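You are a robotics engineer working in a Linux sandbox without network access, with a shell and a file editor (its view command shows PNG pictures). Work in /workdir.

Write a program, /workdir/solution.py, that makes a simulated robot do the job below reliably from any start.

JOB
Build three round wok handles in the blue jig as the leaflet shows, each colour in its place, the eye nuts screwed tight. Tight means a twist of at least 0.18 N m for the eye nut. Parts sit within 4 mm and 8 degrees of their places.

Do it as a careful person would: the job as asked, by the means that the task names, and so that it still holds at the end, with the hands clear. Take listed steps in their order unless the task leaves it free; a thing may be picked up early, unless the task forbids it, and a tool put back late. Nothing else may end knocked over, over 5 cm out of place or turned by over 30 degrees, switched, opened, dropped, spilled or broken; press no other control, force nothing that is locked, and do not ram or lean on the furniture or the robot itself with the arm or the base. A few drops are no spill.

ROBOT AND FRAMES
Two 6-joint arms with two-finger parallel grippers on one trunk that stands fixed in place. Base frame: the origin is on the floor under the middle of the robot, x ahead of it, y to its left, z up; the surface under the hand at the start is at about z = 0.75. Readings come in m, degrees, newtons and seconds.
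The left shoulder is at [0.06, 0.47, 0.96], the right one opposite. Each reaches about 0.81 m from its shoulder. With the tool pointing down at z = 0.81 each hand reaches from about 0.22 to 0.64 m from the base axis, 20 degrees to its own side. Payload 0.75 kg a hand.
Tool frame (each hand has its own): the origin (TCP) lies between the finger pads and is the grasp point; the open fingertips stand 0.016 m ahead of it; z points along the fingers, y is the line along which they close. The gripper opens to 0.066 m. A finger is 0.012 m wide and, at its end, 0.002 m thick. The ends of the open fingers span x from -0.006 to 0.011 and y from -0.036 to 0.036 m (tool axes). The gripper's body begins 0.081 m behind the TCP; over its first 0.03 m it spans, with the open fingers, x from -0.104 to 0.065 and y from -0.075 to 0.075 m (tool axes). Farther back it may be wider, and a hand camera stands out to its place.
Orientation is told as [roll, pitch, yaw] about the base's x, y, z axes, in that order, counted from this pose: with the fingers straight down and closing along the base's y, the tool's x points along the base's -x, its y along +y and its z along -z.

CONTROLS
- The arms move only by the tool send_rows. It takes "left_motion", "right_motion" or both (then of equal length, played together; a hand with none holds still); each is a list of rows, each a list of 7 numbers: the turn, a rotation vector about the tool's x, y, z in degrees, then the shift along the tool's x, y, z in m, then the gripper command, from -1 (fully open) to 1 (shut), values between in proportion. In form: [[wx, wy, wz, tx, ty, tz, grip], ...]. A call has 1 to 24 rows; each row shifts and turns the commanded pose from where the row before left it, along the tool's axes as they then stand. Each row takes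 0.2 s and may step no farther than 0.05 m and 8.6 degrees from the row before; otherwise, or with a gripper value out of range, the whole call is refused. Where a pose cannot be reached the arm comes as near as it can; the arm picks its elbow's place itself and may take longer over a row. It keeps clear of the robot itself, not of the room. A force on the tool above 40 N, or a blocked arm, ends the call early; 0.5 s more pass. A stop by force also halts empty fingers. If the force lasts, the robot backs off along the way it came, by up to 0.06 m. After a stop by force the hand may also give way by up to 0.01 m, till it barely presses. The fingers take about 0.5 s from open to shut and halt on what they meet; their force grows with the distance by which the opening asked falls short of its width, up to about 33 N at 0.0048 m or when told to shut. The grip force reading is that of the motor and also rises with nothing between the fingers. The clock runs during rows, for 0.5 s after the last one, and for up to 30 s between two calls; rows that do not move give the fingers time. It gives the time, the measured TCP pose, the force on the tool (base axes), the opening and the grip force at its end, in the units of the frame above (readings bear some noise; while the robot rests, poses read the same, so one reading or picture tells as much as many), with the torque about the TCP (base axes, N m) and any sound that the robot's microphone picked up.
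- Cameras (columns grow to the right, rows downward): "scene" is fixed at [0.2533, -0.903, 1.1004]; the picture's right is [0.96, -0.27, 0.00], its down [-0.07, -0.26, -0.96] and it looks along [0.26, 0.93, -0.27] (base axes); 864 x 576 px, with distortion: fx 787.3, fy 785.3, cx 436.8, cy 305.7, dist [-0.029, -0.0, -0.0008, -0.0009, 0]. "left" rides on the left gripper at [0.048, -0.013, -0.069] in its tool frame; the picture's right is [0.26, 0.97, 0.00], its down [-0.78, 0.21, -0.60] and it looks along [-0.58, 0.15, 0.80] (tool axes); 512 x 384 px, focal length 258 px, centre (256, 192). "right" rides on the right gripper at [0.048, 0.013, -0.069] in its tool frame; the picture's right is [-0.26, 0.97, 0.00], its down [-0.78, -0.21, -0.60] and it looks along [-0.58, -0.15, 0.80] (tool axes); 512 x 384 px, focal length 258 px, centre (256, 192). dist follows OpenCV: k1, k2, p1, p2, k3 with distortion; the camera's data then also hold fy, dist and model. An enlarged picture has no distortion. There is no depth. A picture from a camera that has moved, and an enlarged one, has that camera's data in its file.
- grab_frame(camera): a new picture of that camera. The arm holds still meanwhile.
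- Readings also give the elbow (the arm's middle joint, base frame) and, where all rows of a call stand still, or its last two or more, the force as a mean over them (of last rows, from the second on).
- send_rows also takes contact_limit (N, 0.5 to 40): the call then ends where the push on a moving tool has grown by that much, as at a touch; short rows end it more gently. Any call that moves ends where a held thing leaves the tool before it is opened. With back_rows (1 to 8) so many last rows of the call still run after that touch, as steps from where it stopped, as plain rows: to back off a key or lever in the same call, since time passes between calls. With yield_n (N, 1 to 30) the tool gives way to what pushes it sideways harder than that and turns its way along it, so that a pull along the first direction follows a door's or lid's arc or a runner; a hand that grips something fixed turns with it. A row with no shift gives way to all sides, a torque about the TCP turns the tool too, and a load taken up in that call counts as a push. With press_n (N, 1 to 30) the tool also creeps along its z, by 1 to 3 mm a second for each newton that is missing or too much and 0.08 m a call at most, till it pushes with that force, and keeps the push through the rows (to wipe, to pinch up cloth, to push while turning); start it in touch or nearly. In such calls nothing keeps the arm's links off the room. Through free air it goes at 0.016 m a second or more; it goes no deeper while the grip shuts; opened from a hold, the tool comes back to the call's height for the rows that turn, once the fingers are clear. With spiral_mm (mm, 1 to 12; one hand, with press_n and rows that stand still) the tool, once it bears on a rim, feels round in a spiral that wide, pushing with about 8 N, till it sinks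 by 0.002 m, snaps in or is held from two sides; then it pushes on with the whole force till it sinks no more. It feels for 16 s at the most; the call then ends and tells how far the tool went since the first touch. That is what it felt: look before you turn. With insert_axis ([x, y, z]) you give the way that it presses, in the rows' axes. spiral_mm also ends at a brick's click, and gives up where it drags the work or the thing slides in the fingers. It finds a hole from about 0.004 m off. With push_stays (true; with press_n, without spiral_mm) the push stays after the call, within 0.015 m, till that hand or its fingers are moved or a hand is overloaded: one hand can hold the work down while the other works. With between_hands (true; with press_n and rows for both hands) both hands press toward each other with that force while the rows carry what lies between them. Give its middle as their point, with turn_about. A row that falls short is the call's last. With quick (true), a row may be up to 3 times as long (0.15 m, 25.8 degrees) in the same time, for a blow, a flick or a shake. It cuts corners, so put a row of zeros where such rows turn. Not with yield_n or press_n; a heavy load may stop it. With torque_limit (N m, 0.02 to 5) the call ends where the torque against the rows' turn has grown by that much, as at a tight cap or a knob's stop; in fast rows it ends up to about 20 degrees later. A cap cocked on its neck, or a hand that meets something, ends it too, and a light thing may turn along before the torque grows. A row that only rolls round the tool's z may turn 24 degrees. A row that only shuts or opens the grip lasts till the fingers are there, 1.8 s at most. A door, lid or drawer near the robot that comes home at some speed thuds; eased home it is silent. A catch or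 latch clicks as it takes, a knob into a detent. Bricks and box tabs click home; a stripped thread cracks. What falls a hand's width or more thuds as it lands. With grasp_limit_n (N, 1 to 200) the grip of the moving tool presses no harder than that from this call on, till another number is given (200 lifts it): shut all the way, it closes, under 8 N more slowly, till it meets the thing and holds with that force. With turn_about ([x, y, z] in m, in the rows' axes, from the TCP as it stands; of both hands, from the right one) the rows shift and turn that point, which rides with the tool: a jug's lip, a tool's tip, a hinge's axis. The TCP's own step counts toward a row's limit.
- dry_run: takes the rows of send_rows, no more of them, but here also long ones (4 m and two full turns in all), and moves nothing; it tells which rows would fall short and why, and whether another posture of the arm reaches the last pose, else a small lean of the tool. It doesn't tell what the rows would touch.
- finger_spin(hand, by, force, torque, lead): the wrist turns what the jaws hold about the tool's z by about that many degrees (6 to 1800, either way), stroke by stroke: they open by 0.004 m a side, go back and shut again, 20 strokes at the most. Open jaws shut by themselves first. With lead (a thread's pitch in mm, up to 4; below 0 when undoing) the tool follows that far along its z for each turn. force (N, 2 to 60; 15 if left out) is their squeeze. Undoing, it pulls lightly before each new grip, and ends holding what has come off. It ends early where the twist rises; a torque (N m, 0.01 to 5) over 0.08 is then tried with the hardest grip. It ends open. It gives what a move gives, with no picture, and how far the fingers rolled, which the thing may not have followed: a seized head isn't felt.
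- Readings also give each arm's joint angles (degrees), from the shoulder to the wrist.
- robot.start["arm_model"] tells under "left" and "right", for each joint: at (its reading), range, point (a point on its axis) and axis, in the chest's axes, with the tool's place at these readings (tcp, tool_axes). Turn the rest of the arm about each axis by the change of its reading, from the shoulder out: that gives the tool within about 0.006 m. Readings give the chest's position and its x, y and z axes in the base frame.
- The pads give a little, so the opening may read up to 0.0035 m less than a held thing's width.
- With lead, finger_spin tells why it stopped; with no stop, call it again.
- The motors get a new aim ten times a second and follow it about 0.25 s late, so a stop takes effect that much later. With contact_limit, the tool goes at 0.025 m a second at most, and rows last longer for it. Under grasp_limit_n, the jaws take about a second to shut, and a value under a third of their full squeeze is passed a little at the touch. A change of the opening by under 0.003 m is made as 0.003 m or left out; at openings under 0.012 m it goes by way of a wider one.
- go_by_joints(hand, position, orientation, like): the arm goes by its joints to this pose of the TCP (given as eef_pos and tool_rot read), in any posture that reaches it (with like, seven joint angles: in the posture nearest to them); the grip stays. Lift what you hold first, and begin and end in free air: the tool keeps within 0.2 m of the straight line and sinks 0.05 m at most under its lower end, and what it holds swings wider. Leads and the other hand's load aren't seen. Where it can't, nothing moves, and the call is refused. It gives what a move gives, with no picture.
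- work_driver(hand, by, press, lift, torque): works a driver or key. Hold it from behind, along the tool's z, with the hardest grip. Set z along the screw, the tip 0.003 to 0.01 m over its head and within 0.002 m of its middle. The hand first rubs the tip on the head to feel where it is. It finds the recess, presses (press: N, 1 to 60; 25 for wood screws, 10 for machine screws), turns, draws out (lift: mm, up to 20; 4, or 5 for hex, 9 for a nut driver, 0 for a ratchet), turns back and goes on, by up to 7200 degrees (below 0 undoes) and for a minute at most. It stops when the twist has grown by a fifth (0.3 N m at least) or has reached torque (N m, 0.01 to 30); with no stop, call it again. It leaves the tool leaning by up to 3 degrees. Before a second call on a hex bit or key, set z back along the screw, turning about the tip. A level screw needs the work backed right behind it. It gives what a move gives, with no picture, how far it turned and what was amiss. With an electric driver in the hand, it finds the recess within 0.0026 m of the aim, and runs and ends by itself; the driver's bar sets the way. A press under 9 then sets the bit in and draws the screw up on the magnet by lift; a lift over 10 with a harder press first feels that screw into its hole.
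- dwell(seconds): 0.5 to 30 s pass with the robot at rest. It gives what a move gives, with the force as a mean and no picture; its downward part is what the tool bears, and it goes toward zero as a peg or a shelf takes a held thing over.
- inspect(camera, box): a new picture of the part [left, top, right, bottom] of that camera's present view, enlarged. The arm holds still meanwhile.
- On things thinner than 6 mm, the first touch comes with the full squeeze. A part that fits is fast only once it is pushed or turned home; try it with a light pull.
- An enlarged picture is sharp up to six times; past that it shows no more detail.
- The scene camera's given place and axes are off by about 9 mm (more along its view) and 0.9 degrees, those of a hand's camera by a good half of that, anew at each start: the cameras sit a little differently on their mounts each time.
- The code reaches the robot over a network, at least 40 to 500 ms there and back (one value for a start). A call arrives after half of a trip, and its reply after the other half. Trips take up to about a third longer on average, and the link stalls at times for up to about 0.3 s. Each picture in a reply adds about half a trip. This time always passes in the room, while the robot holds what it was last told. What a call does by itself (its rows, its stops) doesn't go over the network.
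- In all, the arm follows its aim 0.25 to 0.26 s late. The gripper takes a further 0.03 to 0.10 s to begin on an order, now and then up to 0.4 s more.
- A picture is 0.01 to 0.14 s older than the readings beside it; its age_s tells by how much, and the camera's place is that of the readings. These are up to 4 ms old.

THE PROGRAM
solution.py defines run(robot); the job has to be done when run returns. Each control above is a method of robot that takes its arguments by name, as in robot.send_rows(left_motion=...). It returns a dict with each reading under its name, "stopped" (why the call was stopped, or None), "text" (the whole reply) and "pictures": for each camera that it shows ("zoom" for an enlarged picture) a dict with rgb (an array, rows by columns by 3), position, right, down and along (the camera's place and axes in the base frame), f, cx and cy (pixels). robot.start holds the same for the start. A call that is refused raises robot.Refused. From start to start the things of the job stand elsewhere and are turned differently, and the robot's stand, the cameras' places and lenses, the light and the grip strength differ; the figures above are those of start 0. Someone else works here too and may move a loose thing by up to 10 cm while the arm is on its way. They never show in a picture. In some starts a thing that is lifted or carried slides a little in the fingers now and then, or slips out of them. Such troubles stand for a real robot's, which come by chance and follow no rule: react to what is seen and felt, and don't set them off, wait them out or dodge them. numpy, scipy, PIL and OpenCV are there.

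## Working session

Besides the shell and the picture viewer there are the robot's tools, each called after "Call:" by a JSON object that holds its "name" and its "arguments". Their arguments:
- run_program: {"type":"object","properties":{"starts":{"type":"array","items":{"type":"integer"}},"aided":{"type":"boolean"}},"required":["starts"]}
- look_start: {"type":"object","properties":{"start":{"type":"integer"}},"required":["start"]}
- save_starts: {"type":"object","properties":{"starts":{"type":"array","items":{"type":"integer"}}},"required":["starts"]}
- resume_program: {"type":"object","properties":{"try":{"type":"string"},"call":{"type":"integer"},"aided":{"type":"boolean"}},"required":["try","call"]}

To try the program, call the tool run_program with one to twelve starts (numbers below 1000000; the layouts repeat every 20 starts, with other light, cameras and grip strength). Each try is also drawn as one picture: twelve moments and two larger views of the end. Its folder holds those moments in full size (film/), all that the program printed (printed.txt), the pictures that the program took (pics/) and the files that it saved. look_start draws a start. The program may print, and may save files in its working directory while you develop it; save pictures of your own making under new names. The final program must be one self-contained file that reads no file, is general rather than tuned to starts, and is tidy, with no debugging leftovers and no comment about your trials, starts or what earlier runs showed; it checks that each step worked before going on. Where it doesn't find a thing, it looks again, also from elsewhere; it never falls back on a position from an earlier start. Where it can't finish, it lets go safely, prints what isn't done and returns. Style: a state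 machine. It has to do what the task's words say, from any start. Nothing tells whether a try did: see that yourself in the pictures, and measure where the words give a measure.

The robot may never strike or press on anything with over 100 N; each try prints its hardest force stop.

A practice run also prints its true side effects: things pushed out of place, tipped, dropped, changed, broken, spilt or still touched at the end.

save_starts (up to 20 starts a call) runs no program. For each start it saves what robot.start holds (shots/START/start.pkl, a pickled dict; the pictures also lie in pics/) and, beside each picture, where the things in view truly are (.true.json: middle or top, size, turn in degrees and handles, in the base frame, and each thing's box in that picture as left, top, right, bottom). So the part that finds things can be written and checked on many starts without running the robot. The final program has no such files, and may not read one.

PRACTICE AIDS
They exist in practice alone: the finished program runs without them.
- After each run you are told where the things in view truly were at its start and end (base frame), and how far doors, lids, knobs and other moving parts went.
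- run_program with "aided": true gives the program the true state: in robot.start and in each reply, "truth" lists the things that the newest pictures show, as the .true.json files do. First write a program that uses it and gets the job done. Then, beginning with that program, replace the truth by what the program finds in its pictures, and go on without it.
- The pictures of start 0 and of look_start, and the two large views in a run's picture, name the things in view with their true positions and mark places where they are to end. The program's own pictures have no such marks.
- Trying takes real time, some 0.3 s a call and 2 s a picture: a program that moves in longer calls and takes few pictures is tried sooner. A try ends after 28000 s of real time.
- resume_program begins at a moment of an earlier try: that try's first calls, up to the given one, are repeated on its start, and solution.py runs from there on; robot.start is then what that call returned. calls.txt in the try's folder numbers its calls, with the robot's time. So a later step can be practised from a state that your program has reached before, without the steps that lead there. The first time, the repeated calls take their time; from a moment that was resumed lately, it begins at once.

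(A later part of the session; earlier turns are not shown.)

```bash
cd /workdir; cat src/g_find.py src/h_bench.py
```

```text
# ---------------------------------------------------------------- finding the parts

TILE, GRID = 40 * MM, 2.5 * MM
# How much lighter, redder and bluer than the table the top of a part looks.
TINTS = {"steel": (0.25, -0.14, 0.28), "chrome": (0, 0, 0), "white": (0.55, -0.14, 0.28), "black": (-0.65, -0.1, 0.28),
         "red": (-0.42, 1.2, 0.33), "yellow": (-0.06, 0, -1.2), "green": (-0.36, -0.85, -0.03), "beech": (0.18, 0.05, -0.17)}


def best_views(views, point, count):
    """The nearest views that have the point well in sight."""
    around = point + np.vstack([corners(15 * MM, 15 * MM, UP * 15 * MM), np.zeros(3)])
    showing = [view for view in views if view.shows(view.pixels(around)).all()]
    return sorted(showing, key=lambda view: np.linalg.norm(view.camera[:3, 3] - point) / view.focal)[:count]


def votes(views, shape, pose, shifts):
    """How well the views agree that the shape has this pose, for each of these shifts of it."""
    scores = []
    for view in views:
        to_camera = inverse(view.camera)
        points, _, normals = contour(Sight(view, shape, to_camera @ pose), 5)
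        pixels = view.project(apply(to_camera, apply(pose, points) + shifts[:, None]))
        u, v = np.clip(pixels.round().astype(int), 0, np.subtract(view.free.shape[::-1], 1)).T
        if len(points) > 7:
            scores.append(view.edge_maps()[direction_bins(normals)[:, None], v, u].mean(0) / 255)
    return np.sum(scores, axis=0) / (len(scores) + 0.5) if scores else np.zeros(len(shifts))


def likely_poses(views, shape, stances, tiles):
    """The poses that the pictures' edges suggest for a shape that rests in one of these stances, the best first."""
    steps = np.arange(-TILE / 2, TILE / 2, GRID) + GRID / 2
    shifts, found = np.array(list(product(steps, steps, [0]))), []
    for tile in tiles:
        near = best_views(views, tile, 4)
        scores = np.array([votes(near, shape, moved(stance, tile), shifts) for stance in stances])
        stance, shift = np.unravel_index(scores.argmax(), scores.shape)
        if scores.max() > 0.4:
            found.append((scores.max(), moved(stances[stance], tile + shifts[shift])))
    poses = [pose for _, pose in sorted(found, key=lambda entry: -entry[0])]
    return [pose for k, pose in enumerate(poses) if all(level_distance(pose[:3, 3], p[:3, 3]) > 0.02 for p in poses[:k])]


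def standing(view, shape, guess, reach):
    """Where one picture shows a shape that stands near the guess, and the support for that."""
    pose, support = sighting(view, shape, guess, reach, spin=10 * DEG if shape is NUT else 1e-5)
    ray = apply(pose, UP * min(shape.height, 0.06) / 2) - view.camera[:3, 3]
    return upright(pose[:3, 3] + ray * (guess[2, 3] - pose[2, 3]) / ray[2], yaw_of(pose)), support


def spun_sighting(view, shape, guess, reach, spins):
    """The best sighting of a shape that may be turned about its axis by about one of these angles; the first is the likeliest."""
    found = [sighting(view, shape, guess @ upright((0, 0, 0), spin * DEG), reach, 2 * DEG, 4 * DEG if shape.period else 1e-5)
             for spin in spins]
    return max(found, key=lambda entry: entry[1] + 0.03 * (entry is found[0]))


def colour_mismatch(view, part, pose):
    """Near 0 if the picture shows the part's colour at this pose, and 1 or more if it shows another."""
    own = view.colour_at(apply(pose, circle(8.5 * MM, UP * part.kind.shape.height, 2 * MM)[0]))
    around = view.colour_at(np.vstack([circle(radius, (*pose[:2, 3], TABLE), 5 * MM)[0] for radius in (0.03, 0.045, 0.06)]))
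    red, green, blue = np.log(own / around)
    tint = np.array(TINTS[part.colour])
    mismatch = np.linalg.norm(tint - ((red + green + blue) / 3, red - green, blue - green)) / (0.2 + 0.3 * np.linalg.norm(tint))
    return 0 if part.kind is RODS or np.isnan(mismatch) else mismatch


def examine(views, shape, guess):
    """The pose and support that these views together give to a shape that stands near the guess."""
    poses, supports = zip(*[standing(view, shape, guess, 3 * MM) for view in views])
    step = np.average([difference(guess, pose) for pose in poses], axis=0, weights=np.square(supports) + 1e-9)
    return frame(guess[:3, 3] + step[:3], turn(step[3:]) @ guess[:3, :3]), np.sum(supports) / (len(views) + 0.3)


def find_parts(views, parts, tiles):
    """Gives a pose to each of the parts that has none yet and that the views show on these tiles of the table."""
    options = []
    for kind in LEAFLET:
        missing = [part for part in parts if part.kind is kind and part.pose is None]
        yaws = np.arange(0, np.pi, np.pi / 6) if kind is NUTS else [0]
        stances = [upright(UP * RACK_FLOOR * (kind is RODS), yaw) for yaw in yaws]
        for guess in likely_poses(views, kind.shape, stances, tiles)[:20] if missing else ():
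            if near := best_views(views, guess[:3, 3], 5):
                pose, support = examine(near, kind.shape, guess)
                options += [(support - 0.1 * np.median([colour_mismatch(view, part, pose) for view in near]) ** 2, part, pose)
                            for part in missing]
    for merit, part, pose in sorted(options, key=lambda option: -option[0]):
        taken = [other.foot for other in parts if other.pose is not None]
        if merit > part.kind.plain and part.pose is None and all(level_distance(foot, pose[:3, 3]) > 0.025 for foot in taken):
            part.pose = pose
            say('  found', part, part.foot, '%.0f %.2f' % (part.yaw / DEG, merit))


def in_fingers(view, shape, guess):
    """The pose in the tool's frame of a held shape, which may have slid or swung from the guess, and its support."""
    to_camera, best = inverse(view.arm.mount), (guess, 0)
    doubt = [3 * MM, 0.5 * MM, 3 * MM, 1 * DEG, 4 * DEG, 1 * DEG, 2 * DEG if shape is NUT else 1e-5]
    for swing, reach in [(0, 3 * MM)] + [(angle * DEG, 14 * MM) for angle in (0, 10, -10, 20, -20, 32, -32)]:
        start = frame((0, 0, 8 * MM), turn((0, swing, 0))) @ moved(guess, (0, 0, -8 * MM))
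        start = moved(start, view.arm.mount[:3, :3] @ best_shift(Sight(view, shape, to_camera @ start), reach) * (1, 0, 1))

        def pose(values):
            return nudge(values) @ start @ frame(axes=turn(UP * values[6]))

        fit = fit_edges(lambda values: [Sight(view, shape, to_camera @ pose(values))], doubt, reaches=(5, 4, 3, 2, 1.5, 1.2, 1))
        if fit.support[0] > best[1] * 1.1:
            best = pose(fit.values), fit.support[0]
        if best[1] > 0.65:
            break
    return best


# ---------------------------------------------------------------- the bench

# One carry of a part: with which arm and grip, to which pose, and to which of the jig's places (None: the table).
Move = namedtuple("Move", "cost arm part lean azimuth target place")
Post = namedtuple("Post", "cost arm pose")
NO_MOVE, RELAY_COST = Move(np.inf, *[None] * 6), 8


class Bench:
    """What is known of the jig, the parts and the hands, and the ways to move and look among them."""
    HOVER, STAND_OFF, LIFT, HEADROOM = 13 * MM, 50 * MM, 40 * MM, 0.95

    def __init__(self, robot):
        self.robot = robot
        self.arms = [Arm(robot, side) for side in ("left", "right")]
        self.parts = [Part(kind, colour) for kind in LEAFLET for colour in kind.colours]
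        self.jig, self.fixtures, self.views, self.rounds = None, np.zeros((0, 3)), [], 0
        self.move, self.in_hand = NO_MOVE, None

    # ---- where things are

    def other(self, arm):
        return self.arms[arm is self.arms[0]]

    def nearest(self, point):
        return min(self.arms, key=lambda arm: level_distance(arm.shoulder, point))

    def seat(self, kind, place):
        return moved(self.jig @ frame(JIG.mouth(place)), UP * (JIG.floor - JIG.height + kind.seat))

    def entry(self, kind, place):
        """Where the foot of a part meets the pocket or the rod's tip."""
        return apply(self.jig, JIG.mouth(place)) if kind is RODS else apply(self.seat(RODS, place), UP * ROD.height)

    def seated(self, kind, place):
        return next((part for part in self.parts if part.kind is kind and part.place == place), None)

    def missing(self):
        return [part for part in self.parts if part.pose is None]

    def obstacles(self, but=None):
        return np.vstack([self.fixtures] + [part.skin() for part in self.parts if part is not but and part.pose is not None])

    def hand(self, arm):
        loaded = self.in_hand is not None and arm is self.move.arm
        return Hand(arm, arm.width, apply(self.in_hand, self.move.part.kind.shape.skin[::3]) if loaded else None)

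    def surroundings(self, arm):
        other = self.other(arm)
        return np.vstack([self.obstacles(None if self.in_hand is None else self.move.part), self.hand(other).skin(other.pose)])

    def tiles(self, middle, reach):
        """The middles of the table's tiles that are within reach of a point and of an arm, and not under the jig."""
        tiles = np.array(list(product(np.arange(0.26, 0.8, TILE), np.arange(-0.6, 0.5, TILE), [TABLE])))
        under_jig = (abs(apply(inverse(self.jig), tiles)[:, :2]) < (JIG.half_x - TILE / 3, JIG.half_y - TILE / 3)).all(1)
        reachable = np.min([level_distance(tiles, arm.shoulder) for arm in self.arms], axis=0) < 0.76
        return tiles[reachable & ~under_jig & (level_distance(tiles, middle) < reach)]

    # ---- getting about

    def check_hold(self):
        if self.in_hand is not None:
            arm, part = self.move.arm, self.move.part
            part.pose = arm.pose @ self.in_hand
            if not part.kind.girth - min(5 * MM, 0.7 * part.kind.girth) < arm.width < part.kind.girth + 3 * MM:
                self.in_hand = None
                raise Trouble("the %s is not in the fingers" % part)

    def travel(self, arm, goal):
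        """Takes a hand to the goal around everything else. The joints' friction can feign a push, so a stop is tried again."""
        for pace in (0.04, 0.02, 0.01):
            step = abs(difference(arm.pose, goal))
            if step[:3].max() < 0.015 and step[3:].max() < 5 * DEG:
                return
            stopped = arm.go(*route(arm, self.hand(arm), goal, self.surroundings(arm)), pace=pace)
            self.check_hold()
            if not stopped:
                return
        raise Trouble("the %s arm is stopped on its way" % arm.side)

    def park(self, arm):
        side = np.sign(arm.shoulder[1])
        self.travel(arm, frame((0.33, side * 0.33, 1.03), hand_axes(-side * 25 * DEG, 0)))

    def posts(self, arm, point, slant, more_obstacles=()):
        """Free poses from which a hand's camera has a close view of the point, the best one for each direction."""
        hand, obstacles, posts = Hand(arm, arm.OPENING), np.vstack([self.surroundings(arm), *more_obstacles]), []
        screens = self.obstacles()
        screens = screens[(level_distance(screens, point) > 0.03) & (screens[:, 2] > point[2] + 3 * MM)] - point
        for swing in np.arange(-60, 61, 15) * DEG:
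            ways = product(np.array([0, 7, 14]) * DEG, (0.24, 0.28, 0.32, 0.38))
            for cost, extra, distance in sorted((extra + 4 * distance, extra, distance) for extra, distance in ways):
                pose = arm.viewing(point, hand_axes(arm.bearing(point) + swing, slant + extra), distance, -6 * DEG)
                if hand.clearance(pose, obstacles) > 25 * MM and arm.can_take(pose, stretch=arm.EASY_STRETCH):
                    ray = unit((pose @ arm.mount)[:3, 3] - point)
                    screened = (np.linalg.norm(np.cross(screens, ray), axis=1) < 14 * MM) & (screens @ ray > 0)
                    posts.append(Post(cost + 0.6 * abs(swing) + 3 * screened.any(), arm, pose))
                    break
        if len(posts) < 2:
            raise Trouble("the %s hand finds no place to look from" % arm.side)
        return sorted(posts, key=lambda post: post.cost)

    def crossed_posts(self, pairs, point, choice):
        """One of the best of these pairs of posts, by how handy they are and how squarely their views of the point cross."""
        def cost(pair):
            first, second = (unit((point - (post.pose @ post.arm.mount)[:3, 3]) * (1, 1, 0)) for post in pair)
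            return pair[0].cost + pair[1].cost + 3 * (first @ second) ** 2

        best = sorted(pairs, key=cost)[:3]
        return list(best[choice % len(best)])

    def watch(self, post, point):
        """An enlarged picture of the point from a post."""
        holder = self.other(post.arm)
        post.arm.set_jaws(post.arm.OPENING)
        self.travel(post.arm, post.pose)
        view = post.arm.look(point, np.clip(np.linalg.norm((post.pose @ post.arm.mount)[:3, 3] - point) / 0.075, 3, 5))
        view.leave_out_fingers(holder.pose, holder.width)
        return view

    def glance(self, arm, point, swing, lean, distance):
        """Adds a picture of the point from high above, taken from the free pose that is nearest to the one asked for."""
        hand, obstacles = Hand(arm, arm.OPENING), self.surroundings(arm)
        changes = product(np.arange(0, 0.19, 0.03), np.arange(0, 41, 5) * DEG)
        for farther, extra in sorted(changes, key=lambda change: 4 * change[0] + change[1]):
            pose = arm.viewing(point, hand_axes(arm.bearing(point) + swing, lean + extra), distance + farther, 16 * DEG)
            if (pose[2, 3] > self.HEADROOM and hand.clearance(pose, obstacles) > 25 * MM
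                    and arm.can_take(pose, 20 * DEG, arm.EASY_STRETCH)):
                arm.set_jaws(arm.OPENING)
                self.travel(arm, pose)
                self.views.append(arm.look())
                return

    def look_around(self):
        """Adds pictures of the whole bench, from other angles in each round."""
        spots = (0.34, 0.38), (0.5, 0.38), (0.66, 0.36), (0.66, 0.2), (0.5, 0.2), (0.34, 0.26), (0.34, 0.12), (0.38, 0), (0.62, 0.03)
        for arm in self.arms:
            self.park(self.other(arm))
            for k, (x, y) in enumerate(spots):
                swing = (-1) ** (k + self.rounds) * (15 + 7 * self.rounds % 20) * DEG
                self.glance(arm, np.array([x, np.sign(arm.shoulder[1]) * y - 0.06, TABLE]), swing, -10 * DEG, 0.33)
        self.rounds += 1

    # ---- choosing a move

    def best_move(self, arm, part, target, place, more_obstacles=()):
        """The least awkward way for that arm to bring the part to the target."""
        kind, best = part.kind, NO_MOVE
        hand, obstacles = Hand(arm, kind.opening), np.vstack([self.obstacles(part), *more_obstacles])
        foot = target[:3, 3] if place is None or kind is RODS else self.entry(kind, place) - UP * 12 * MM
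        swings = np.arange(-105, 106, 15) * DEG
        azimuths = part.yaw + np.array([0, np.pi]) if kind is NUTS else arm.bearing(part.foot) + swings
        keyed = place is not None if kind is RODS else place is None and kind is NUTS

        def cost(point, azimuth, lean, rise, drop=0.0):
            grip = grip_pose(kind, point, azimuth, lean)
            total = strain(arm, hand, [grip, backed_off(grip, self.STAND_OFF / 2), moved(grip, UP * rise)], obstacles)
            return total + ((drop - descent(hand, grip, obstacles, drop, 15 * MM)) / 0.06) ** 2 if total < best.cost else total

        for lean in np.arange(kind.leans[0], kind.leans[2] + 1e-6, 4 * DEG):
            if keyed:
                turns = yaw_of(target) - part.yaw + np.arange(0, 2 * np.pi, kind.shape.period)
                endings = [min((cost(foot, azimuth + by, lean, 35 * MM), azimuth + by) for by in turns) for azimuth in azimuths]
            else:
                lasts = arm.bearing(foot) + (swings[8:10] if kind is NUTS else swings[3:-3])
                endings = [min((cost(foot, last, lean, 25 * MM, foot[2] - target[2, 3]), last) for last in lasts)] * len(azimuths)
            for azimuth, (ending, last) in zip(azimuths, endings):
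                total = ending + ((lean - kind.leans[1]) / (12 * DEG)) ** 2
                total += cost(part.foot, azimuth, lean, self.LIFT) if total < best.cost else 0
                if total < best.cost:
                    best = Move(total, arm, part, lean, azimuth, upright(target[:3, 3], part.yaw + last - azimuth), place)
        return best

    def free_spots(self, part, arms):
        """Poses on the table with room around them that these arms reach well, the best first."""
        obstacles = self.obstacles(part)
        spots = [np.array([x, y, TABLE]) for x in np.arange(0.31, 0.44, 0.02) for y in np.arange(-0.42, 0.33, 0.02)]
        spots.sort(key=lambda spot: 0.3 * max(abs(level_distance(spot, arm.shoulder) - 0.42) for arm in arms)
                   - min(level_distance(obstacles, spot).min(), 0.075))
        return [upright(spot, np.mean([arm.bearing(spot) % np.pi for arm in arms])) for spot in spots[:6]]

    def early_move(self):
        """A move that fetches a part from where the growing handles would bar the way to it, if there is such a part."""
        for part in self.parts:
            if part.kind is not RODS and part.foot[0] > self.jig[0, 3]:
                arm, steps = self.nearest(part.foot), [kind for kind in LEAFLET if kind.seat <= part.kind.seat]
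                handles = [apply(self.seat(kind, place), kind.shape.skin) for kind in steps for place in range(3)]
                spot = self.free_spots(part, [arm])[0]
                move = self.best_move(arm, part, spot, None)
                if move.cost + 3 < self.best_move(arm, part, spot, None, handles).cost:
                    return move
        return NO_MOVE

    def next_move(self, part, place, spare_pockets):
        """The first move on the part's easiest way to its place: straight there, or to where the other arm takes over."""
        goal = self.seat(part.kind, place)
        best = min((self.best_move(arm, part, goal, place) for arm in self.arms), key=lambda move: move.cost)
        if part.kind is RODS:
            stations = [(self.seat(RODS, pocket), pocket) for pocket in spare_pockets]
        else:
            stations = [(spot, None) for spot in self.free_spots(part, self.arms)]
        for station in stations if best.cost > RELAY_COST else ():
            first = self.best_move(self.nearest(part.foot), part, *station)
            if first.cost + RELAY_COST < best.cost:
                pose, part.pose = part.pose, first.target
                total = first.cost + RELAY_COST + self.best_move(self.nearest(goal[:3, 3]), part, goal, place).cost
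                part.pose = pose
                best = first._replace(cost=total) if total < best.cost else best
        return best
```

```bash
cd /workdir; cat src/i_job.py
```

```text
# ---------------------------------------------------------------- the job

class Builder(Bench):
    """A state machine: each state is a method that does one step, checks it and returns the next state."""
    TIGHT, SLOT, MOST_TROUBLES = 0.42, 5.5 * MM, 14

    def __init__(self, robot):
        super().__init__(robot)
        self.order, self.tight, self.eyes = [0, 1, 2], set(), []
        self.troubles, self.misses, self.looks, self.strokes = 0, 0, 0, 0
        self.stroke_start, self.bias, self.snug = None, np.zeros(3), False

    def work(self, state):
        while state is not None:
            try:
                state = state()
            except (Trouble, self.robot.Refused) as trouble:
                print("Trouble:", trouble)
                self.troubles += 1
                state = self.recover if self.troubles <= self.MOST_TROUBLES else self.finish

    # ---- getting to know the bench

    def study_fingers(self):
        for arm in self.arms:
            self.park(arm)
        for arm in self.arms:
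            side = np.sign(arm.shoulder[1])
            for x, y in ((0.45, 0.27), (0.38, 0.2), (0.5, 0.35)):
                self.travel(arm, frame((x, side * y, 1.02), hand_axes(-side * 30 * DEG, -10 * DEG)))
                views = []
                for width in (0.024, arm.OPENING):
                    arm.set_jaws(width)
                    views += [arm.look(), arm.look(apply(arm.pose, (3 * MM, 0, 8 * MM)), 2)]
                if find_mount(arm, views):
                    break
            else:
                raise Trouble("the %s camera does not make out the fingers" % arm.side)
        return self.survey

    def survey(self):
        self.views = []
        self.look_around()
        jig = find_jig(self.views)
        if jig is None:
            raise Trouble("the jig is not in sight")
        for arm in self.arms[::-1]:
            self.park(self.other(arm))
            for swing, lean in ((0, 0), (50, 15), (80, 0), (50, -20), (0, -22), (-50, -20), (-80, 0), (-50, 15), (0, 25)):
                self.glance(arm, apply(jig, UP * JIG.height), swing * DEG, lean * DEG, 0.25)
        self.jig = calibrate(self.arms, self.views, jig)
        if self.jig is None:
            raise Trouble("the jig cannot be measured")
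        self.fixtures = apply(self.jig, JIG.skin())
        return self.take_stock

    def take_stock(self):
        find_parts(self.views, self.parts, self.tiles(self.jig[:3, 3], np.inf))
        if self.missing():
            raise Trouble("not in sight: " + ", ".join(map(str, self.missing())))
        if not any(part.place is not None for part in self.parts):
            rods = np.array([part.foot for part in self.parts if part.kind is RODS])
            self.fixtures = np.vstack([apply(self.jig, JIG.skin())] + [circle(0.025, foot + UP * 0.016, 8 * MM)[0] for foot in rods])
            self.order.sort(key=lambda place: -level_distance(self.entry(RODS, place), rods.mean(0)))
        return self.plan

    def plan(self):
        self.move = NO_MOVE
        kind = next((kind for kind in LEAFLET if not all(self.seated(kind, place) for place in self.order)), None)
        if kind is None:
            return self.finish
        if self.missing():
            return self.search_everywhere
        if not any(part.place is not None for part in self.parts):
            self.move = self.early_move()
            if self.move is not NO_MOVE:
                return self.approach
        places = [place for place in self.order if not self.seated(kind, place)]
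        for place in places:
            later = self.order[self.order.index(place) + 1:] if kind is RODS else []
            spare = [pocket for pocket in later if pocket in places]
            parts = [part for part in self.parts if part.kind is kind and part.colour == kind.colours[place] and part.place in [None] + later]
            self.move = min((self.next_move(part, place, spare) for part in parts), key=lambda move: move.cost)
            if self.move.cost < np.inf:
                return self.approach
        raise Trouble("no %s can be brought to its place" % kind.name)

    # ---- taking a part

    def approach(self):
        _, arm, part, lean, azimuth, _, _ = self.move
        self.park(self.other(arm))
        self.travel(arm, backed_off(grip_pose(part.kind, part.foot, azimuth, lean), self.STAND_OFF))
        arm.set_jaws(part.kind.opening)
        view = arm.look() if part.kind is RODS else arm.look(part.middle, 2)
        pose, support = standing(view, part.kind.shape, part.pose, 10 * MM)
        note(view, [(part.kind.shape, pose)])
        say('  standing', (pose[:3, 3] - part.foot) * 1e3, '%.1f %.2f %.2f' % (wrapped(yaw_of(pose) - part.yaw) / DEG, support, colour_mismatch(view, part, pose)), tr(self.robot, part.kind.name, part.foot))
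        if support < part.kind.plain:
            raise Trouble("the %s is not where it was" % part)
        if part.kind is NUTS:
            self.move = self.move._replace(azimuth=azimuth + wrapped(yaw_of(pose) - part.yaw))
        part.pose = pose
        return self.grasp

    def grasp(self):
        _, arm, part, lean, azimuth, _, _ = self.move
        grip = grip_pose(part.kind, part.foot, azimuth, lean)
        arm.go(backed_off(grip, 16 * MM), pace=0.02)
        arm.settle(backed_off(grip, 10 * MM), 1.5 * MM, 4 * MM)
        arm.settle(grip, 1.5 * MM, 1.2 * MM)
        say('  grip off', difference(grip, arm.pose)[:3] * 1e3)
        arm.shut()
        self.in_hand, part.place = inverse(arm.pose) @ part.pose, None
        self.in_hand[1, 3] = 0
        self.check_hold()
        arm.go(moved(arm.pose, UP * self.LIFT), pace=0.02)
        self.look_in_hand()
        return self.carry

    def look_in_hand(self):
        """Makes sure of the held part and of how it sits in the fingers, and returns the picture."""
        self.check_hold()
        arm, part = self.move.arm, self.move.part
        view = arm.look(apply(part.pose, UP * 4 * MM), 2)
        pose, support = in_fingers(view, part.kind.shape, self.in_hand)
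        note(view, [(part.kind.shape, view.camera @ inverse(arm.mount) @ pose)])
        say('  in hand', difference(self.in_hand, pose)[:3] * 1e3, difference(self.in_hand, pose)[3:] / DEG, '%.2f' % support, arm.width, tr(self.robot, part.kind.name, part.foot))
        if support > 0.3:
            self.in_hand = pose
        return view

    def holding(self, pose):
        """The tool's pose that gives the held part this pose."""
        return pose @ inverse(self.in_hand)

    def carry(self):
        _, arm, part, _, _, target, place = self.move
        foot = target[:3, 3] if place is None else self.entry(part.kind, place)
        self.travel(arm, self.holding(frame(foot + UP * (self.HOVER + 10 * MM), target[:3, :3])))
        arm.settle(frame(foot + UP * self.HOVER, target[:3, :3]), 3 * MM, 4 * MM, self.in_hand)
        self.misses = 0
        return self.set_down if place is None else self.post_watcher

    def set_down(self):
        _, arm, part, _, _, target, _ = self.move
        self.look_in_hand()
        arm.settle(self.holding(moved(target, UP * 8 * MM)), 3 * MM, 4 * MM)
        arm.sink(self.holding(target)[2, 3] - 2 * MM, 4 * MM)
        self.check_hold()
        part.pose = upright((*part.foot[:2], TABLE), yaw_of(target))
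        self.let_go(part.kind.opening)
        return self.plan

    def let_go(self, opening):
        arm = self.move.arm
        arm.set_jaws(opening)
        self.in_hand = None
        arm.go(backed_off(arm.pose, self.STAND_OFF), pace=0.02)

    # ---- fitting a part

    def post_watcher(self):
        _, arm, part, _, _, target, place = self.move
        if self.misses > 7:
            raise Trouble("the %s does not go on" % part)
        entry, hand = self.entry(part.kind, place), Hand(arm, arm.OPENING)
        lowered = moved(arm.pose, UP * (target[2, 3] - part.foot[2]))
        sweep = [hand.skin(pose) for pose in (between(arm.pose, lowered, 0.5), lowered, backed_off(lowered, self.STAND_OFF))]
        posts = self.posts(self.other(arm), entry, (15 if part.kind is RODS else 28) * DEG, sweep)
        if part.kind is RODS or self.misses // 2 % 2:
            pairs = combinations(posts, 2)
        else:
            pairs = product([Post(0, arm, arm.pose)], posts)
        self.eyes = self.crossed_posts(pairs, entry, self.misses // (2 if part.kind is RODS else 4))
        self.looks = 0
        return self.align

    def measure(self):
        """The held part's pose, as two crossed views show it against its entry. None if that is unclear."""
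        _, arm, part, _, _, _, place = self.move
        shape, entry = part.kind.shape, self.entry(part.kind, place)
        if part.kind is RODS:
            mark, spins = (MOUTH, frame(entry, self.jig[:3, :3])), (0, 7, -7, 16, -16, 27, -27, 39, -39)
        else:
            mark, spins = (CROWN if part.kind is NUTS else TIP, frame(entry)), (0,)
        own_view = self.look_in_hand()
        guess, sideways, readings, supports = arm.pose @ self.in_hand, [], [], []
        self.eyes.reverse()
        for post in self.eyes:
            view = own_view if post.arm is arm else self.watch(post, entry + UP * 12 * MM)
            held, held_support = spun_sighting(view, shape, guess, 2 * MM if post.arm is arm else 7 * MM, spins)
            view.leave_out(apply(held, shape.skin))
            found, mark_support = sighting(view, *mark, 6 * MM, 1 * DEG, 1 * DEG)
            note(view, [(shape, held), (mark[0], found)])
            sideways.append(unit(np.cross(UP, entry - view.camera[:3, 3]))[:2])
            readings.append([sideways[-1] @ (held - found)[:2, 3], sideways[-1] @ (held - found)[:2, 2],
                             wrapped(yaw_of(held) - yaw_of(guess) - yaw_of(found) + yaw_of(mark[1]), np.pi / 2)])
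            supports += [held_support, mark_support]
        shift, tilt, _ = np.linalg.solve(sideways, readings).T
        spin = np.mean(readings, axis=0)[2] * (part.kind is RODS)
        say('  measure', shift * 1e3, 'bias', (shift + entry[:2] - guess[:2, 3]) * 1e3, 'tilt', tilt / DEG, (tilt - guess[:2, 2]) / DEG, 'spin', np.array(readings)[:, 2] / DEG, 'sup', np.array(supports), 'det %.2f' % np.linalg.det(sideways))
        if min(supports) > 0.25:
            return frame((*entry[:2] + shift, guess[2, 3]), turn((-tilt[1], tilt[0], 0)) @ turn(UP * (yaw_of(guess) + spin)))

    def align(self):
        """Measures the held part and brings it to where a dip of the shoulder lands it on its entry."""
        _, arm, part, _, _, _, place = self.move
        seen = self.measure()
        self.looks += 1
        if seen is None or self.looks > 5:
            self.misses += 2
            return self.post_watcher
        entry, load = self.entry(part.kind, place), inverse(arm.pose) @ seen
        self.bias = (arm.pose @ self.in_hand - seen)[:3, 3]
        yaw = yaw_of(seen) - wrapped(yaw_of(seen) - yaw_of(self.jig), np.pi / 2) * (part.kind is RODS)
        for attempt in range(12):
            now = arm.pose @ load
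            gap = now[2, 3] - entry[2]
            landing = (arm.chain(arm.dipped(gap) + arm.offsets) @ load)[:3, 3]
            askew = np.linalg.norm(difference(now, upright(entry, yaw))[3:])
            say('    miss', (landing - entry)[:2] * 1e3, 'gap %.1f askew %.1f' % (gap * 1e3, askew / DEG))
            if level_distance(landing, entry) < part.kind.leeway * (1 + attempt / 20) and askew < 2.2 * DEG and 2 * MM < gap < 22 * MM:
                step = abs(difference(seen, now))
                return self.insert if step[:3].max() < 8 * MM and step[3:].max() < 4 * DEG else self.align
            slant = (arm.chain(arm.dipped(self.HOVER) + arm.offsets) @ load - now)[:3, 3]
            arm.go(upright(entry - slant, yaw) @ inverse(load))
        return self.align

    def insert(self):
        _, arm, part, _, _, target, place = self.move
        entry = self.entry(part.kind, place)
        entered = arm.sink(self.holding(frame(entry, part.pose[:3, :3]))[2, 3] - 9 * MM)
        self.check_hold()
        say('  entered', entered, '%.1f' % ((part.foot[2] - entry[2]) * 1e3), tr(self.robot, part.kind.name, entry))
        if part.kind is NUTS:
            watcher = next(post for post in self.eyes[::-1] if post.arm is not arm)
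            entered = 1.5 * MM < self.nut_depth(self.watch(watcher, entry), part.pose) < 6 * MM
        if not entered:
            self.misses += 1
            arm.dip(part.foot[2] - entry[2] - self.HOVER)
            return self.post_watcher
        if part.kind is NUTS:
            return self.start_thread
        depth = descent(Hand(arm, part.kind.opening), arm.pose, self.obstacles(part), part.foot[2] - target[2, 3] - 2 * MM, 2 * MM)
        say('  deeper %.0f fall %.0f' % (depth * 1e3, (part.foot[2] - depth - target[2, 3]) * 1e3))
        if depth:
            arm.go(moved(arm.pose, -UP * depth), pace=0.008)
        part.pose, part.place = target, place
        self.let_go(part.kind.opening)
        return self.verify

    def verify(self):
        """Looks with the other hand whether the part has come down on its seat."""
        _, arm, part, _, _, target, place = self.move
        watcher = self.other(arm)
        for post in [Post(0, watcher, watcher.pose)] * (part.kind is not NUTS) + self.posts(watcher, part.middle, 28 * DEG)[:3]:
            view = self.watch(post, part.middle)
            if part.kind is NUTS:
                if self.nut_depth(view, part.pose) > 7.5 * MM:
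                    self.tight.add(place)
                    return self.plan
                continue
            pose, support = sighting(view, part.kind.shape, target, 6 * MM, 1 * DEG)
            note(view, [(part.kind.shape, pose)])
            say('  verify', (pose - target)[:3, 3] * 1e3, '%.2f' % support, tr(self.robot, part.kind.name, part.foot))
            if support > 0.4 and abs(pose - target)[2, 3] < 3.5 * MM:
                return self.plan
        raise Trouble("the %s is not seen on its seat" % part)

    # ---- screwing a nut down

    def nut_depth(self, view, guess):
        """How far a view from the side shows the nut to be down over the rod's tip; zero if it is not on it."""
        entry = self.entry(NUTS, self.move.place)
        nut, nut_support = spun_sighting(view, NUT, guess, 7 * MM, (0, 12, -12))
        view.leave_out(apply(nut, NUT.skin))
        crown, crown_support = sighting(view, CROWN, frame(entry), 6 * MM, 1 * DEG)
        note(view, [(NUT, nut), (CROWN, crown)])
        sight = unit(entry - view.camera[:3, 3])
        sideways = unit(np.cross(UP, sight))
        aside, depth = np.array([sideways, np.cross(sight, sideways) / np.hypot(*sight[:2])]) @ (crown - nut)[:3, 3]
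        say('  on tip: aside %.1f sunk %.1f' % (aside * 1e3, depth * 1e3), '%.2f %.2f' % (nut_support, crown_support))
        return depth * (abs(aside) < 2 * MM and min(nut_support, crown_support) > 0.3)

    def start_thread(self):
        _, arm, part, _, _, _, place = self.move
        self.park(self.other(arm))
        arm.lean_down(0)
        self.strokes, self.stroke_start, self.snug = 0, arm.pose, False
        part.place, self.in_hand = place, None
        return self.screw

    def round_ring(self, axes):
        """The tool's pose, with these axes, that has the top of the nut's ring between the pads."""
        depth = min(3.5 + self.strokes / 2, 9) * MM
        return frame(self.entry(NUTS, self.move.place) + self.bias + UP * (NUT.middle + NUT.ring - 1.5 * MM - depth), axes)

    def screw(self):
        """Drives the nut on to the end of a half turn. The fingers barely hold its ring, so that a leaning hand does not drag it."""
        arm = self.move.arm
        arm.set_jaws(self.SLOT)
        stopped = arm.roll(np.pi - arm.rolled(self.stroke_start), torque_limit=0.12)
        say('  stroke', self.strokes, '%.0f %.2f' % (arm.rolled(self.stroke_start) / DEG, arm.twist()), arm.width, (arm.pose - self.round_ring(None))[:3, 3] * 1e3)
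        self.strokes, self.snug = self.strokes + 1, bool(stopped) or arm.twist() > 0.22 or self.strokes > 14
        if self.strokes > 26:
            raise Trouble("the eye nut does not get tight")
        return self.wind_back

    def wind_back(self):
        """Opens the jaws, turns back, and looks whether the nut has followed the fingers."""
        _, arm, part, _, _, target, _ = self.move
        expected, goal = jaw_heading(arm.pose) + 5 * DEG, self.round_ring(self.stroke_start[:3, :3])
        arm.set_jaws(0.05)
        arm.roll(-arm.rolled(goal))
        arm.settle(goal, 2 * MM, 2.5 * MM)
        guess = upright(goal[:3, 3] - UP * (NUT.middle + NUT.ring - 1.5 * MM), expected)
        view = arm.look(apply(guess, UP * 15 * MM), 2)
        pose, support = spun_sighting(view, NUT, guess, 5 * MM, range(0, 180, 15))
        note(view, [(NUT, pose)])
        say('  wound back: lag %.0f phase %.0f %.2f' % (wrapped(yaw_of(pose) - expected, np.pi) / DEG, roll_into_plane(arm.pose, yaw_of(pose)) / DEG, support), (pose - guess)[:3, 3] * 1e3)
        if support < 0.3:
            part.place = None
            raise Trouble("the eye nut is not on the rod")
        part.pose = upright(target[:3, 3], yaw_of(pose))
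        if self.snug or abs(wrapped(part.yaw - expected, np.pi)) > 25 * DEG:
            return self.face_ring
        if abs(phase := roll_into_plane(arm.pose, part.yaw)) > 15 * DEG:
            arm.roll(phase)
        return self.screw

    def face_ring(self):
        """Leans the hand as nearly in the ring's plane as it can, where a hard grip is true, and takes the ring."""
        _, arm, part, lean, _, _, _ = self.move
        hand, obstacles, options = Hand(arm, 0.05), self.obstacles(part), [(np.inf, arm.pose)]
        for swing, slant in product(np.arange(-60, 61, 10) * DEG, np.arange(4 * DEG, lean + 9 * DEG, 4 * DEG)):
            pose = self.round_ring(hand_axes(arm.bearing(part.foot) + swing, slant))
            pose = pose @ upright((0, 0, 0), wrapped(roll_into_plane(pose, part.yaw), np.pi))
            askew = abs((pose @ upright((0, 0, 0), 10 * DEG))[2, 1])
            options.append((0.3 * strain(arm, hand, [pose], obstacles) + (askew / (6 * DEG)) ** 2 + slant, pose))
        goal = min(options, key=lambda option: option[0])[1]
        say('  face: lean %.0f askew %.0f stretch %.3f' % (np.arccos(-goal[2, 2]) / DEG, goal[2, 1] / DEG, arm.stretch(goal)))
        arm.go(goal, pace=0.02)
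        arm.settle(goal, 1.5 * MM, 2 * MM)
        arm.shut()
        self.snug = False
        return self.tighten

    def tighten(self):
        """Turns the nut on in small steps till the twist is there."""
        _, arm, part, _, _, target, _ = self.move
        for _ in range(12):
            arm.roll(4 * DEG)
            say('    step', '%.0f %.2f' % (jaw_heading(arm.pose) / DEG, arm.twist()), arm.width, (arm.pose - self.round_ring(None))[:3, 3] * 1e3)
            if arm.twist() > self.TIGHT:
                part.pose = upright(target[:3, 3], jaw_heading(arm.pose))
                self.let_go(0.05)
                return self.verify
        self.snug = arm.twist() > 0.2
        return self.wind_back

    # ---- troubles and the end

    def recover(self):
        _, arm, part, _, _, _, _ = self.move
        if self.jig is None:
            return self.study_fingers
        if part is None:
            return self.search_everywhere
        if self.in_hand is not None:
            return self.put_aside
        if part.kind is NUTS and part.place is not None:
            return self.wind_back
        arm.set_jaws(max(part.kind.opening, arm.width))
        return self.search_nearby

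    def put_aside(self):
        """Chooses a free spot for the held part, so that it can be taken anew."""
        _, arm, part, _, _, _, _ = self.move
        spot = self.free_spots(part, [arm])[0][:3, 3]
        yaw = part.yaw + arm.bearing(spot) - jaw_heading(arm.pose)
        self.move = self.move._replace(target=upright(spot, yaw), place=None)
        self.park(self.other(arm))
        return self.carry

    def search_nearby(self):
        part, spot = self.move.part, np.r_[self.move.part.foot[:2], TABLE]
        part.pose, part.place, self.move, self.views = None, None, NO_MOVE, []
        for arm in (self.other(self.nearest(spot)), self.nearest(spot)):
            self.park(self.other(arm))
            for swing, ahead in ((-35, 0.05), (0, -0.06), (35, 0.05)):
                self.glance(arm, spot + heading(arm.bearing(spot)) * ahead, swing * DEG, -10 * DEG, 0.3)
        find_parts(self.views, self.parts, self.tiles(spot, 0.15))
        for v in self.views: note(v, [])
        say('  truth', tr(self.robot, part.kind.name, spot))
        return self.plan

    def search_everywhere(self):
        self.views = []
        self.look_around()
        return self.take_stock

    def finish(self):
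        for arm in self.arms:
            self.park(arm)
        return None
```

```bash
cd /workdir; cat src/dbg.py src/xl.py src/x9.py src/x12.py; cat dev/off.py dev/t22b.py; cat mont.py; ls runs
```

```text
# ======== development only
import pickle, time, sys, os
np.set_printoptions(precision=2, suppress=True, linewidth=200)
LOG = []
_OUT = None
NCALL = [0]
def say(*a):
    global _OUT
    if _OUT is None: _OUT = open('out.txt', 'w')
    _OUT.write('[%d] ' % NCALL[0] + ' '.join(str(x) for x in a) + '\n'); _OUT.flush()
def jpg(rgb): return cv2.imencode('.jpg', np.asarray(rgb), [1, 97, cv2.IMWRITE_JPEG_SAMPLING_FACTOR, cv2.IMWRITE_JPEG_SAMPLING_FACTOR_444])[1]
class Spy:
    def __init__(s, robot): s._r = robot; s.start = robot.start; s.Refused = robot.Refused; s.truth = {}; s.npic = 0; s.dumped = 0
    def __getattr__(s, name):
        f = getattr(s._r, name)
        def call(**kw):
            r = f(**kw); NCALL[0] += 1
            if r.get('stopped'): say('STOP', name, r['stopped'])
            if r.get('truth'): s.last_truth = r['truth']
            if 'heard' in r['text']: say('HEARD', r['text'].split('heard')[1][:60])
            LOG.append(dict(kind='call', n=NCALL[0], name=name, kw=kw, r={k: v for k, v in r.items() if k != 'pictures'}))
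            return r
        return call
_vinit = View.__init__
def _v(self, picture, arm, joints, width):
    _vinit(self, picture, arm, joints, width); self.n = NCALL[0]
    if RECORD: LOG.append(dict(kind='pic', n=NCALL[0], side=arm.side, joints=joints.copy(), width=width, pic={**picture, 'rgb': jpg(picture['rgb'])}, offsets=arm.offsets.copy(), mount=arm.mount.copy()))
RECORD = True
View.__init__ = _v
def dump(robot=None):
    pickle.dump(dict(log=LOG, start={k: v for k, v in robot.start.items()} if robot else None), open('log.pkl', 'wb'))
def draw(view, sights, scale=1, gamma=.7):
    im = cv2.resize((255 * (view.rgb[..., ::-1] / 255.) ** gamma).astype(np.uint8), None, fx=scale, fy=scale, interpolation=cv2.INTER_CUBIC)
    for c in cv2.findContours(view.free, cv2.RETR_LIST, cv2.CHAIN_APPROX_SIMPLE)[0]: cv2.polylines(im, [(c * scale).astype(np.int32)], True, (255, 0, 255), 1)
    for s in sights:
        if s.view is view:
            for u in contour(s, 5)[1]: cv2.circle(im, tuple(((u + .5) * scale * 16 - 8).round().astype(int).tolist()), 10, (0, 255, 0), -1, cv2.LINE_AA, 4)
    cv2.putText(im, str(getattr(view, 'n', '')), (4, 16), 0, .5, (0, 0, 255), 1)
    return im
def note(view, items, name='v'):
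    if RECORD: cv2.imwrite('%04d_%s.jpg' % (view.n, name), draw(view, [Sight(view, s, inverse(view.camera) @ T) for s, T in items]))
import json, glob, traceback
def truth(st):
    T = {}
    for f in glob.glob(f'/workdir/shots/{st%20}/pics/*.true.json'):
        for t in json.load(open(f))['things']: T[t['name'], tuple(t['centre'])] = t
    return list(T.values())
def tr(robot, name, near):
    ts = [t for t in getattr(robot, 'last_truth', []) if name in t['name']]
    ts = sorted(ts, key=lambda t: level_distance(t['centre'], near))
    return [(t['centre'], t['yaw'], t['tilt'], t['foot_top_z']) for t in ts[:1]]
FIRST = 0
def plain(o):
    if isinstance(o, Spy): return ('@robot',)
    if isinstance(o, View): return None
    if isinstance(o, Kind): return ('@kind', o.name)
    if isinstance(o, Move): return ('@move', [plain(x) for x in o])
    if isinstance(o, Post): return ('@post', [plain(x) for x in o])
    if isinstance(o, (Arm, Part)): return ('@ref', id(o))
    if isinstance(o, list): return [plain(x) for x in o]
    if isinstance(o, dict): return {k: plain(v) for k, v in o.items() if k not in ('pictures', 'truth')}
    return o
STATES = {}
def snapshot(b, name):
    objs = b.arms + b.parts
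    import copy
    STATES[NCALL[0]] = copy.deepcopy(dict(state=name, b=plain(b.__dict__), objs={id(o): (type(o).__name__, plain(o.__dict__)) for o in objs}))
    pickle.dump(STATES, open('states.pkl', 'wb'))
def restore(robot, run, call):
    S = pickle.load(open(glob.glob(f'/workdir/runs/{run}*')[0] + '/states.pkl', 'rb'))[call]; NCALL[0] = call
    objs = {i: object.__new__(globals()[t]) for i, (t, d) in S['objs'].items()}
    def live(o):
        if isinstance(o, tuple) and o and isinstance(o[0], str) and o[0][0] == '@':
            return robot if o[0] == '@robot' else next(k for k in LEAFLET if k.name == o[1]) if o[0] == '@kind' else Move(*map(live, o[1])) if o[0] == '@move' else Post(*map(live, o[1])) if o[0] == '@post' else objs[o[1]]
        if isinstance(o, list): return [live(x) for x in o]
        if isinstance(o, dict): return {k: live(v) for k, v in o.items()}
        return o
    for i, (t, d) in S['objs'].items(): objs[i].__dict__.update(live(d))
    b = object.__new__(Builder); b.__dict__.update(live(S['b']))
    return b, getattr(b, S['state'], None)
def from_truth(robot, st):
    now = robot.start; robot.start = pickle.load(open(f'/workdir/shots/{st}/start.pkl', 'rb')); b = Builder(robot)
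    for a in b.arms: a.note(now)
    S = pickle.load(open(f'/workdir/dev/state{st}.pkl', 'rb')); b.jig = S['jig']
    for a, (o, m) in zip(b.arms, S['cal']): a.offsets, a.mount = o, m
    for t in truth(st):
        k = next(k for k in LEAFLET if k.name in t['name']); c = t['name'].split()[0]
        b.parts.append(Part(k, c if c in k.colours else 'steel', upright((*t['centre'][:2], t['foot_top_z'][0]), t['yaw'] * DEG)))
    b.fixtures = np.vstack([apply(b.jig, JIG.skin())] + [circle(.025, p.foot + UP * .016, .008)[0] for p in b.parts if p.kind is RODS]); b.order = [2, 1, 0]
    return b
def drive(b, state, until=None):
    while state is not None:
        snapshot(b, state.__name__); m = b.move
        if state.__name__ == until: break
        if state.__name__ not in ('screw', 'wind_back', 'grasp', 'align', 'insert', 'verify', 'plan', 'carry'):
            say(state.__name__, *((m.arm.side, m.part, 'to', m.place, 'lean %.0f az %.0f cost %.1f' % (m.lean / DEG, m.azimuth / DEG, m.cost), m.part.foot, 't', max(a.reply['clock'] for a in b.arms)) if state.__name__ == 'approach' else ()))
        try: state = state()
        except (Trouble, b.robot.Refused) as trouble:
            say('TROUBLE', state.__name__, trouble); b.troubles += 1
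            state = b.recover if b.troubles <= 6 else None
        if b.robot.dumped < NCALL[0] - 150: dump(b.robot); b.robot.dumped = NCALL[0]
def run(robot):
    robot = Spy(robot)
    try: run2(robot)
    except Exception: say(traceback.format_exc())
    finally: dump(robot)
def from_truth2(robot, st):
    b = Builder(robot); b.jig, poses, b.fixtures, b.order, cal = pickle.load(open(f'/workdir/dev/stock{st}.pkl', 'rb'))
    for p, T in zip(b.parts, poses): p.pose = T
    for a, (o, m) in zip(b.arms, cal): a.offsets, a.mount = o, m
    return b
def run2(robot):
    global FIRST
    FIRST = 60 * (int(robot.start['pictures']['left']['rgb'].sum()) % 2); say('FIRST', FIRST)
    b = Builder(robot); drive(b, b.study_fingers); say('end', b.arms[0].reply['clock'], time.process_time())
def run2(robot):
    b, state = restore(robot, '024_start22', 702); arm = b.move.arm
    b.start_thread()
    for k, w in enumerate((5.5, 5.5, 4.5, 4.5, 6.5, 6.5, 3, 3, 5.5, 4.5)):
        arm.set_jaws(w * MM); p0 = arm.pose; T = []
        for i in range(4):
            arm.roll((i + 1) * np.pi / 4 - arm.rolled(b.stroke_start)); T.append((arm.twist(), arm.width * 1e3, np.linalg.norm((arm.pose - p0)[:3, 3]) * 1e3))
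        say('slot', w, *np.array(T).T); b.strokes += 1; b.wind_back()
    drive(b, b.screw); say('end', b.arms[0].reply['clock'], time.process_time())
import os; os.environ['OMP_NUM_THREADS']=os.environ['OPENBLAS_NUM_THREADS']='1'
import sys; sys.path.insert(0,'/workdir/dev'); sys.path.insert(0,'/workdir')
import lib; from lib import *; import json, glob; from mont import mont
lib.RECORD=False
class Fake:
    def __init__(s,start): s.start=start
def load(run):
    run=glob.glob(f'/workdir/runs/{run}*')[0]; D=pickle.load(open(run+'/log.pkl','rb')); r=Fake(D['start']); arms=[Arm(r,s) for s in ('left','right')]
    return D['log'],arms,run
def mk(l,arms,adopt=False,mask=True):
    a=arms[l['side']=='right']
    if adopt: a.offsets,a.mount=l['offsets'],l['mount']
    v=View({**l['pic'],'rgb':cv2.imdecode(l['pic']['rgb'],1)},a,l['joints'],l['width']); v.n=l['n']
    if mask: v.leave_out_fingers(a.chain(v.joints+a.offsets),v.width)
    return v
def truth(st):
    T={}
    for f in glob.glob(f'/workdir/shots/{st%20}/pics/*.true.json'):
        for t in json.load(open(f))['things']: T[t['name'],tuple(t['centre'])]=t
    return list(T.values())
def survey(run):
    log,arms,d=load(run); S=pickle.load(open(d+'/states.pkl','rb')); k=[k for k in S if S[k]['state']=='take_stock'][0]
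    b,_=restore(Fake(pickle.load(open(d+'/log.pkl','rb'))['start']),run,k)
    b.views=[mk(l,b.arms) for l in log if l['kind']=='pic' and 17<l['n']<=k]
    T={}
    for l in log:
        if l['kind']=='call':
            for t in l['r'].get('truth') or []: T[t['name'],tuple(t['centre'])]=t
    return b,list(T.values())
import sys; sys.path.insert(0,'dev')
from off import *
import re,time
class Foot(SocketRod):
    def edges(self, eye, spacing):
        return box(self.half_foot, self.half_foot, self.foot, spacing)[:4]+box(self.half_foot, self.half_foot, self.foot, spacing)[8:]
FOOT=Foot()
def cases():
  for run in ('022_start0','022_start9'):
    log,arms,d=load(run); S=pickle.load(open(d+'/states.pkl','rb')); start=pickle.load(open(d+'/log.pkl','rb'))['start']
    out=open(d+'/out.txt').read(); pics=[l for l in log if l['kind']=='pic']; calls={e['n']:e for e in log if e['kind']=='call'}
    for m in list(re.finditer(r'\[(\d+)\]   measure',out))[::3]:
        n=int(m[1]); k=max(k for k in S if k<n-2); b,_=restore(Fake(start),run,k)
        if b.move.part.kind is not RODS: continue
        arm=b.move.arm; arm.note(calls[n-1]['r']); ps=[p for p in pics if p['n']<=n][-3:]
        t=[t for p in ps for t in calls[p['n']]['r']['truth'] if 'rod' in t['name'] and t['centre'][2]>.85][-1]
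        own=mk(ps[0],b.arms); inh=in_fingers(own,ROD,b.in_hand)[0]
        vs=[mk(p,b.arms) for p in ps[1:]]
        for v in vs: v.leave_out_fingers(arm.pose,arm.width)
        yield run,n,b,arm.pose@inh,vs,t
import sys, cv2, numpy as np
def mont(paths, out, cols=2, w=None, label=True):
    ims=[cv2.imread(p) if isinstance(p,str) else p for p in paths]
    if w: ims=[cv2.resize(i,(w,int(i.shape[0]*w/i.shape[1])),interpolation=cv2.INTER_AREA if i.shape[1]>w else cv2.INTER_CUBIC) for i in ims]
    H=max(i.shape[0] for i in ims); W=max(i.shape[1] for i in ims)
    rows=(len(ims)+cols-1)//cols
    M=np.zeros((rows*H,cols*W,3),np.uint8)
    for k,i in enumerate(ims):
        i=i.copy()
        if label and isinstance(paths[k],str): cv2.putText(i,paths[k].split('/')[-1][:-4],(4,14),0,0.5,(0,255,255),1)
        M[(k//cols)*H:(k//cols)*H+i.shape[0],(k%cols)*W:(k%cols)*W+i.shape[1]]=i
    cv2.imwrite(out,M)
if __name__=='__main__':
    mont(sys.argv[4:],sys.argv[1],int(sys.argv[2]),int(sys.argv[3]) or None)
002_start0
003_start0
004_start0
005_start0
005_start1
005_start3
006_start0
007_start1
007_start3
008_start3
009_start3
010_start3
011_start3
012_start3
013_start3
014_start3
015_start3
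016_start3
017_start3
018_start3
019_start0
019_start10
019_start11
019_start12
019_start13
019_start2
019_start4
019_start5
019_start6
019_start7
019_start8
019_start9
020_start0
021_start0
021_start4
021_start6
021_start9
022_start0
022_start9
023_start0
024_start14
024_start15
024_start16
024_start17
024_start18
024_start19
024_start21
024_start22
024_start23
024_start25
024_start28
024_start32
025_start22
```

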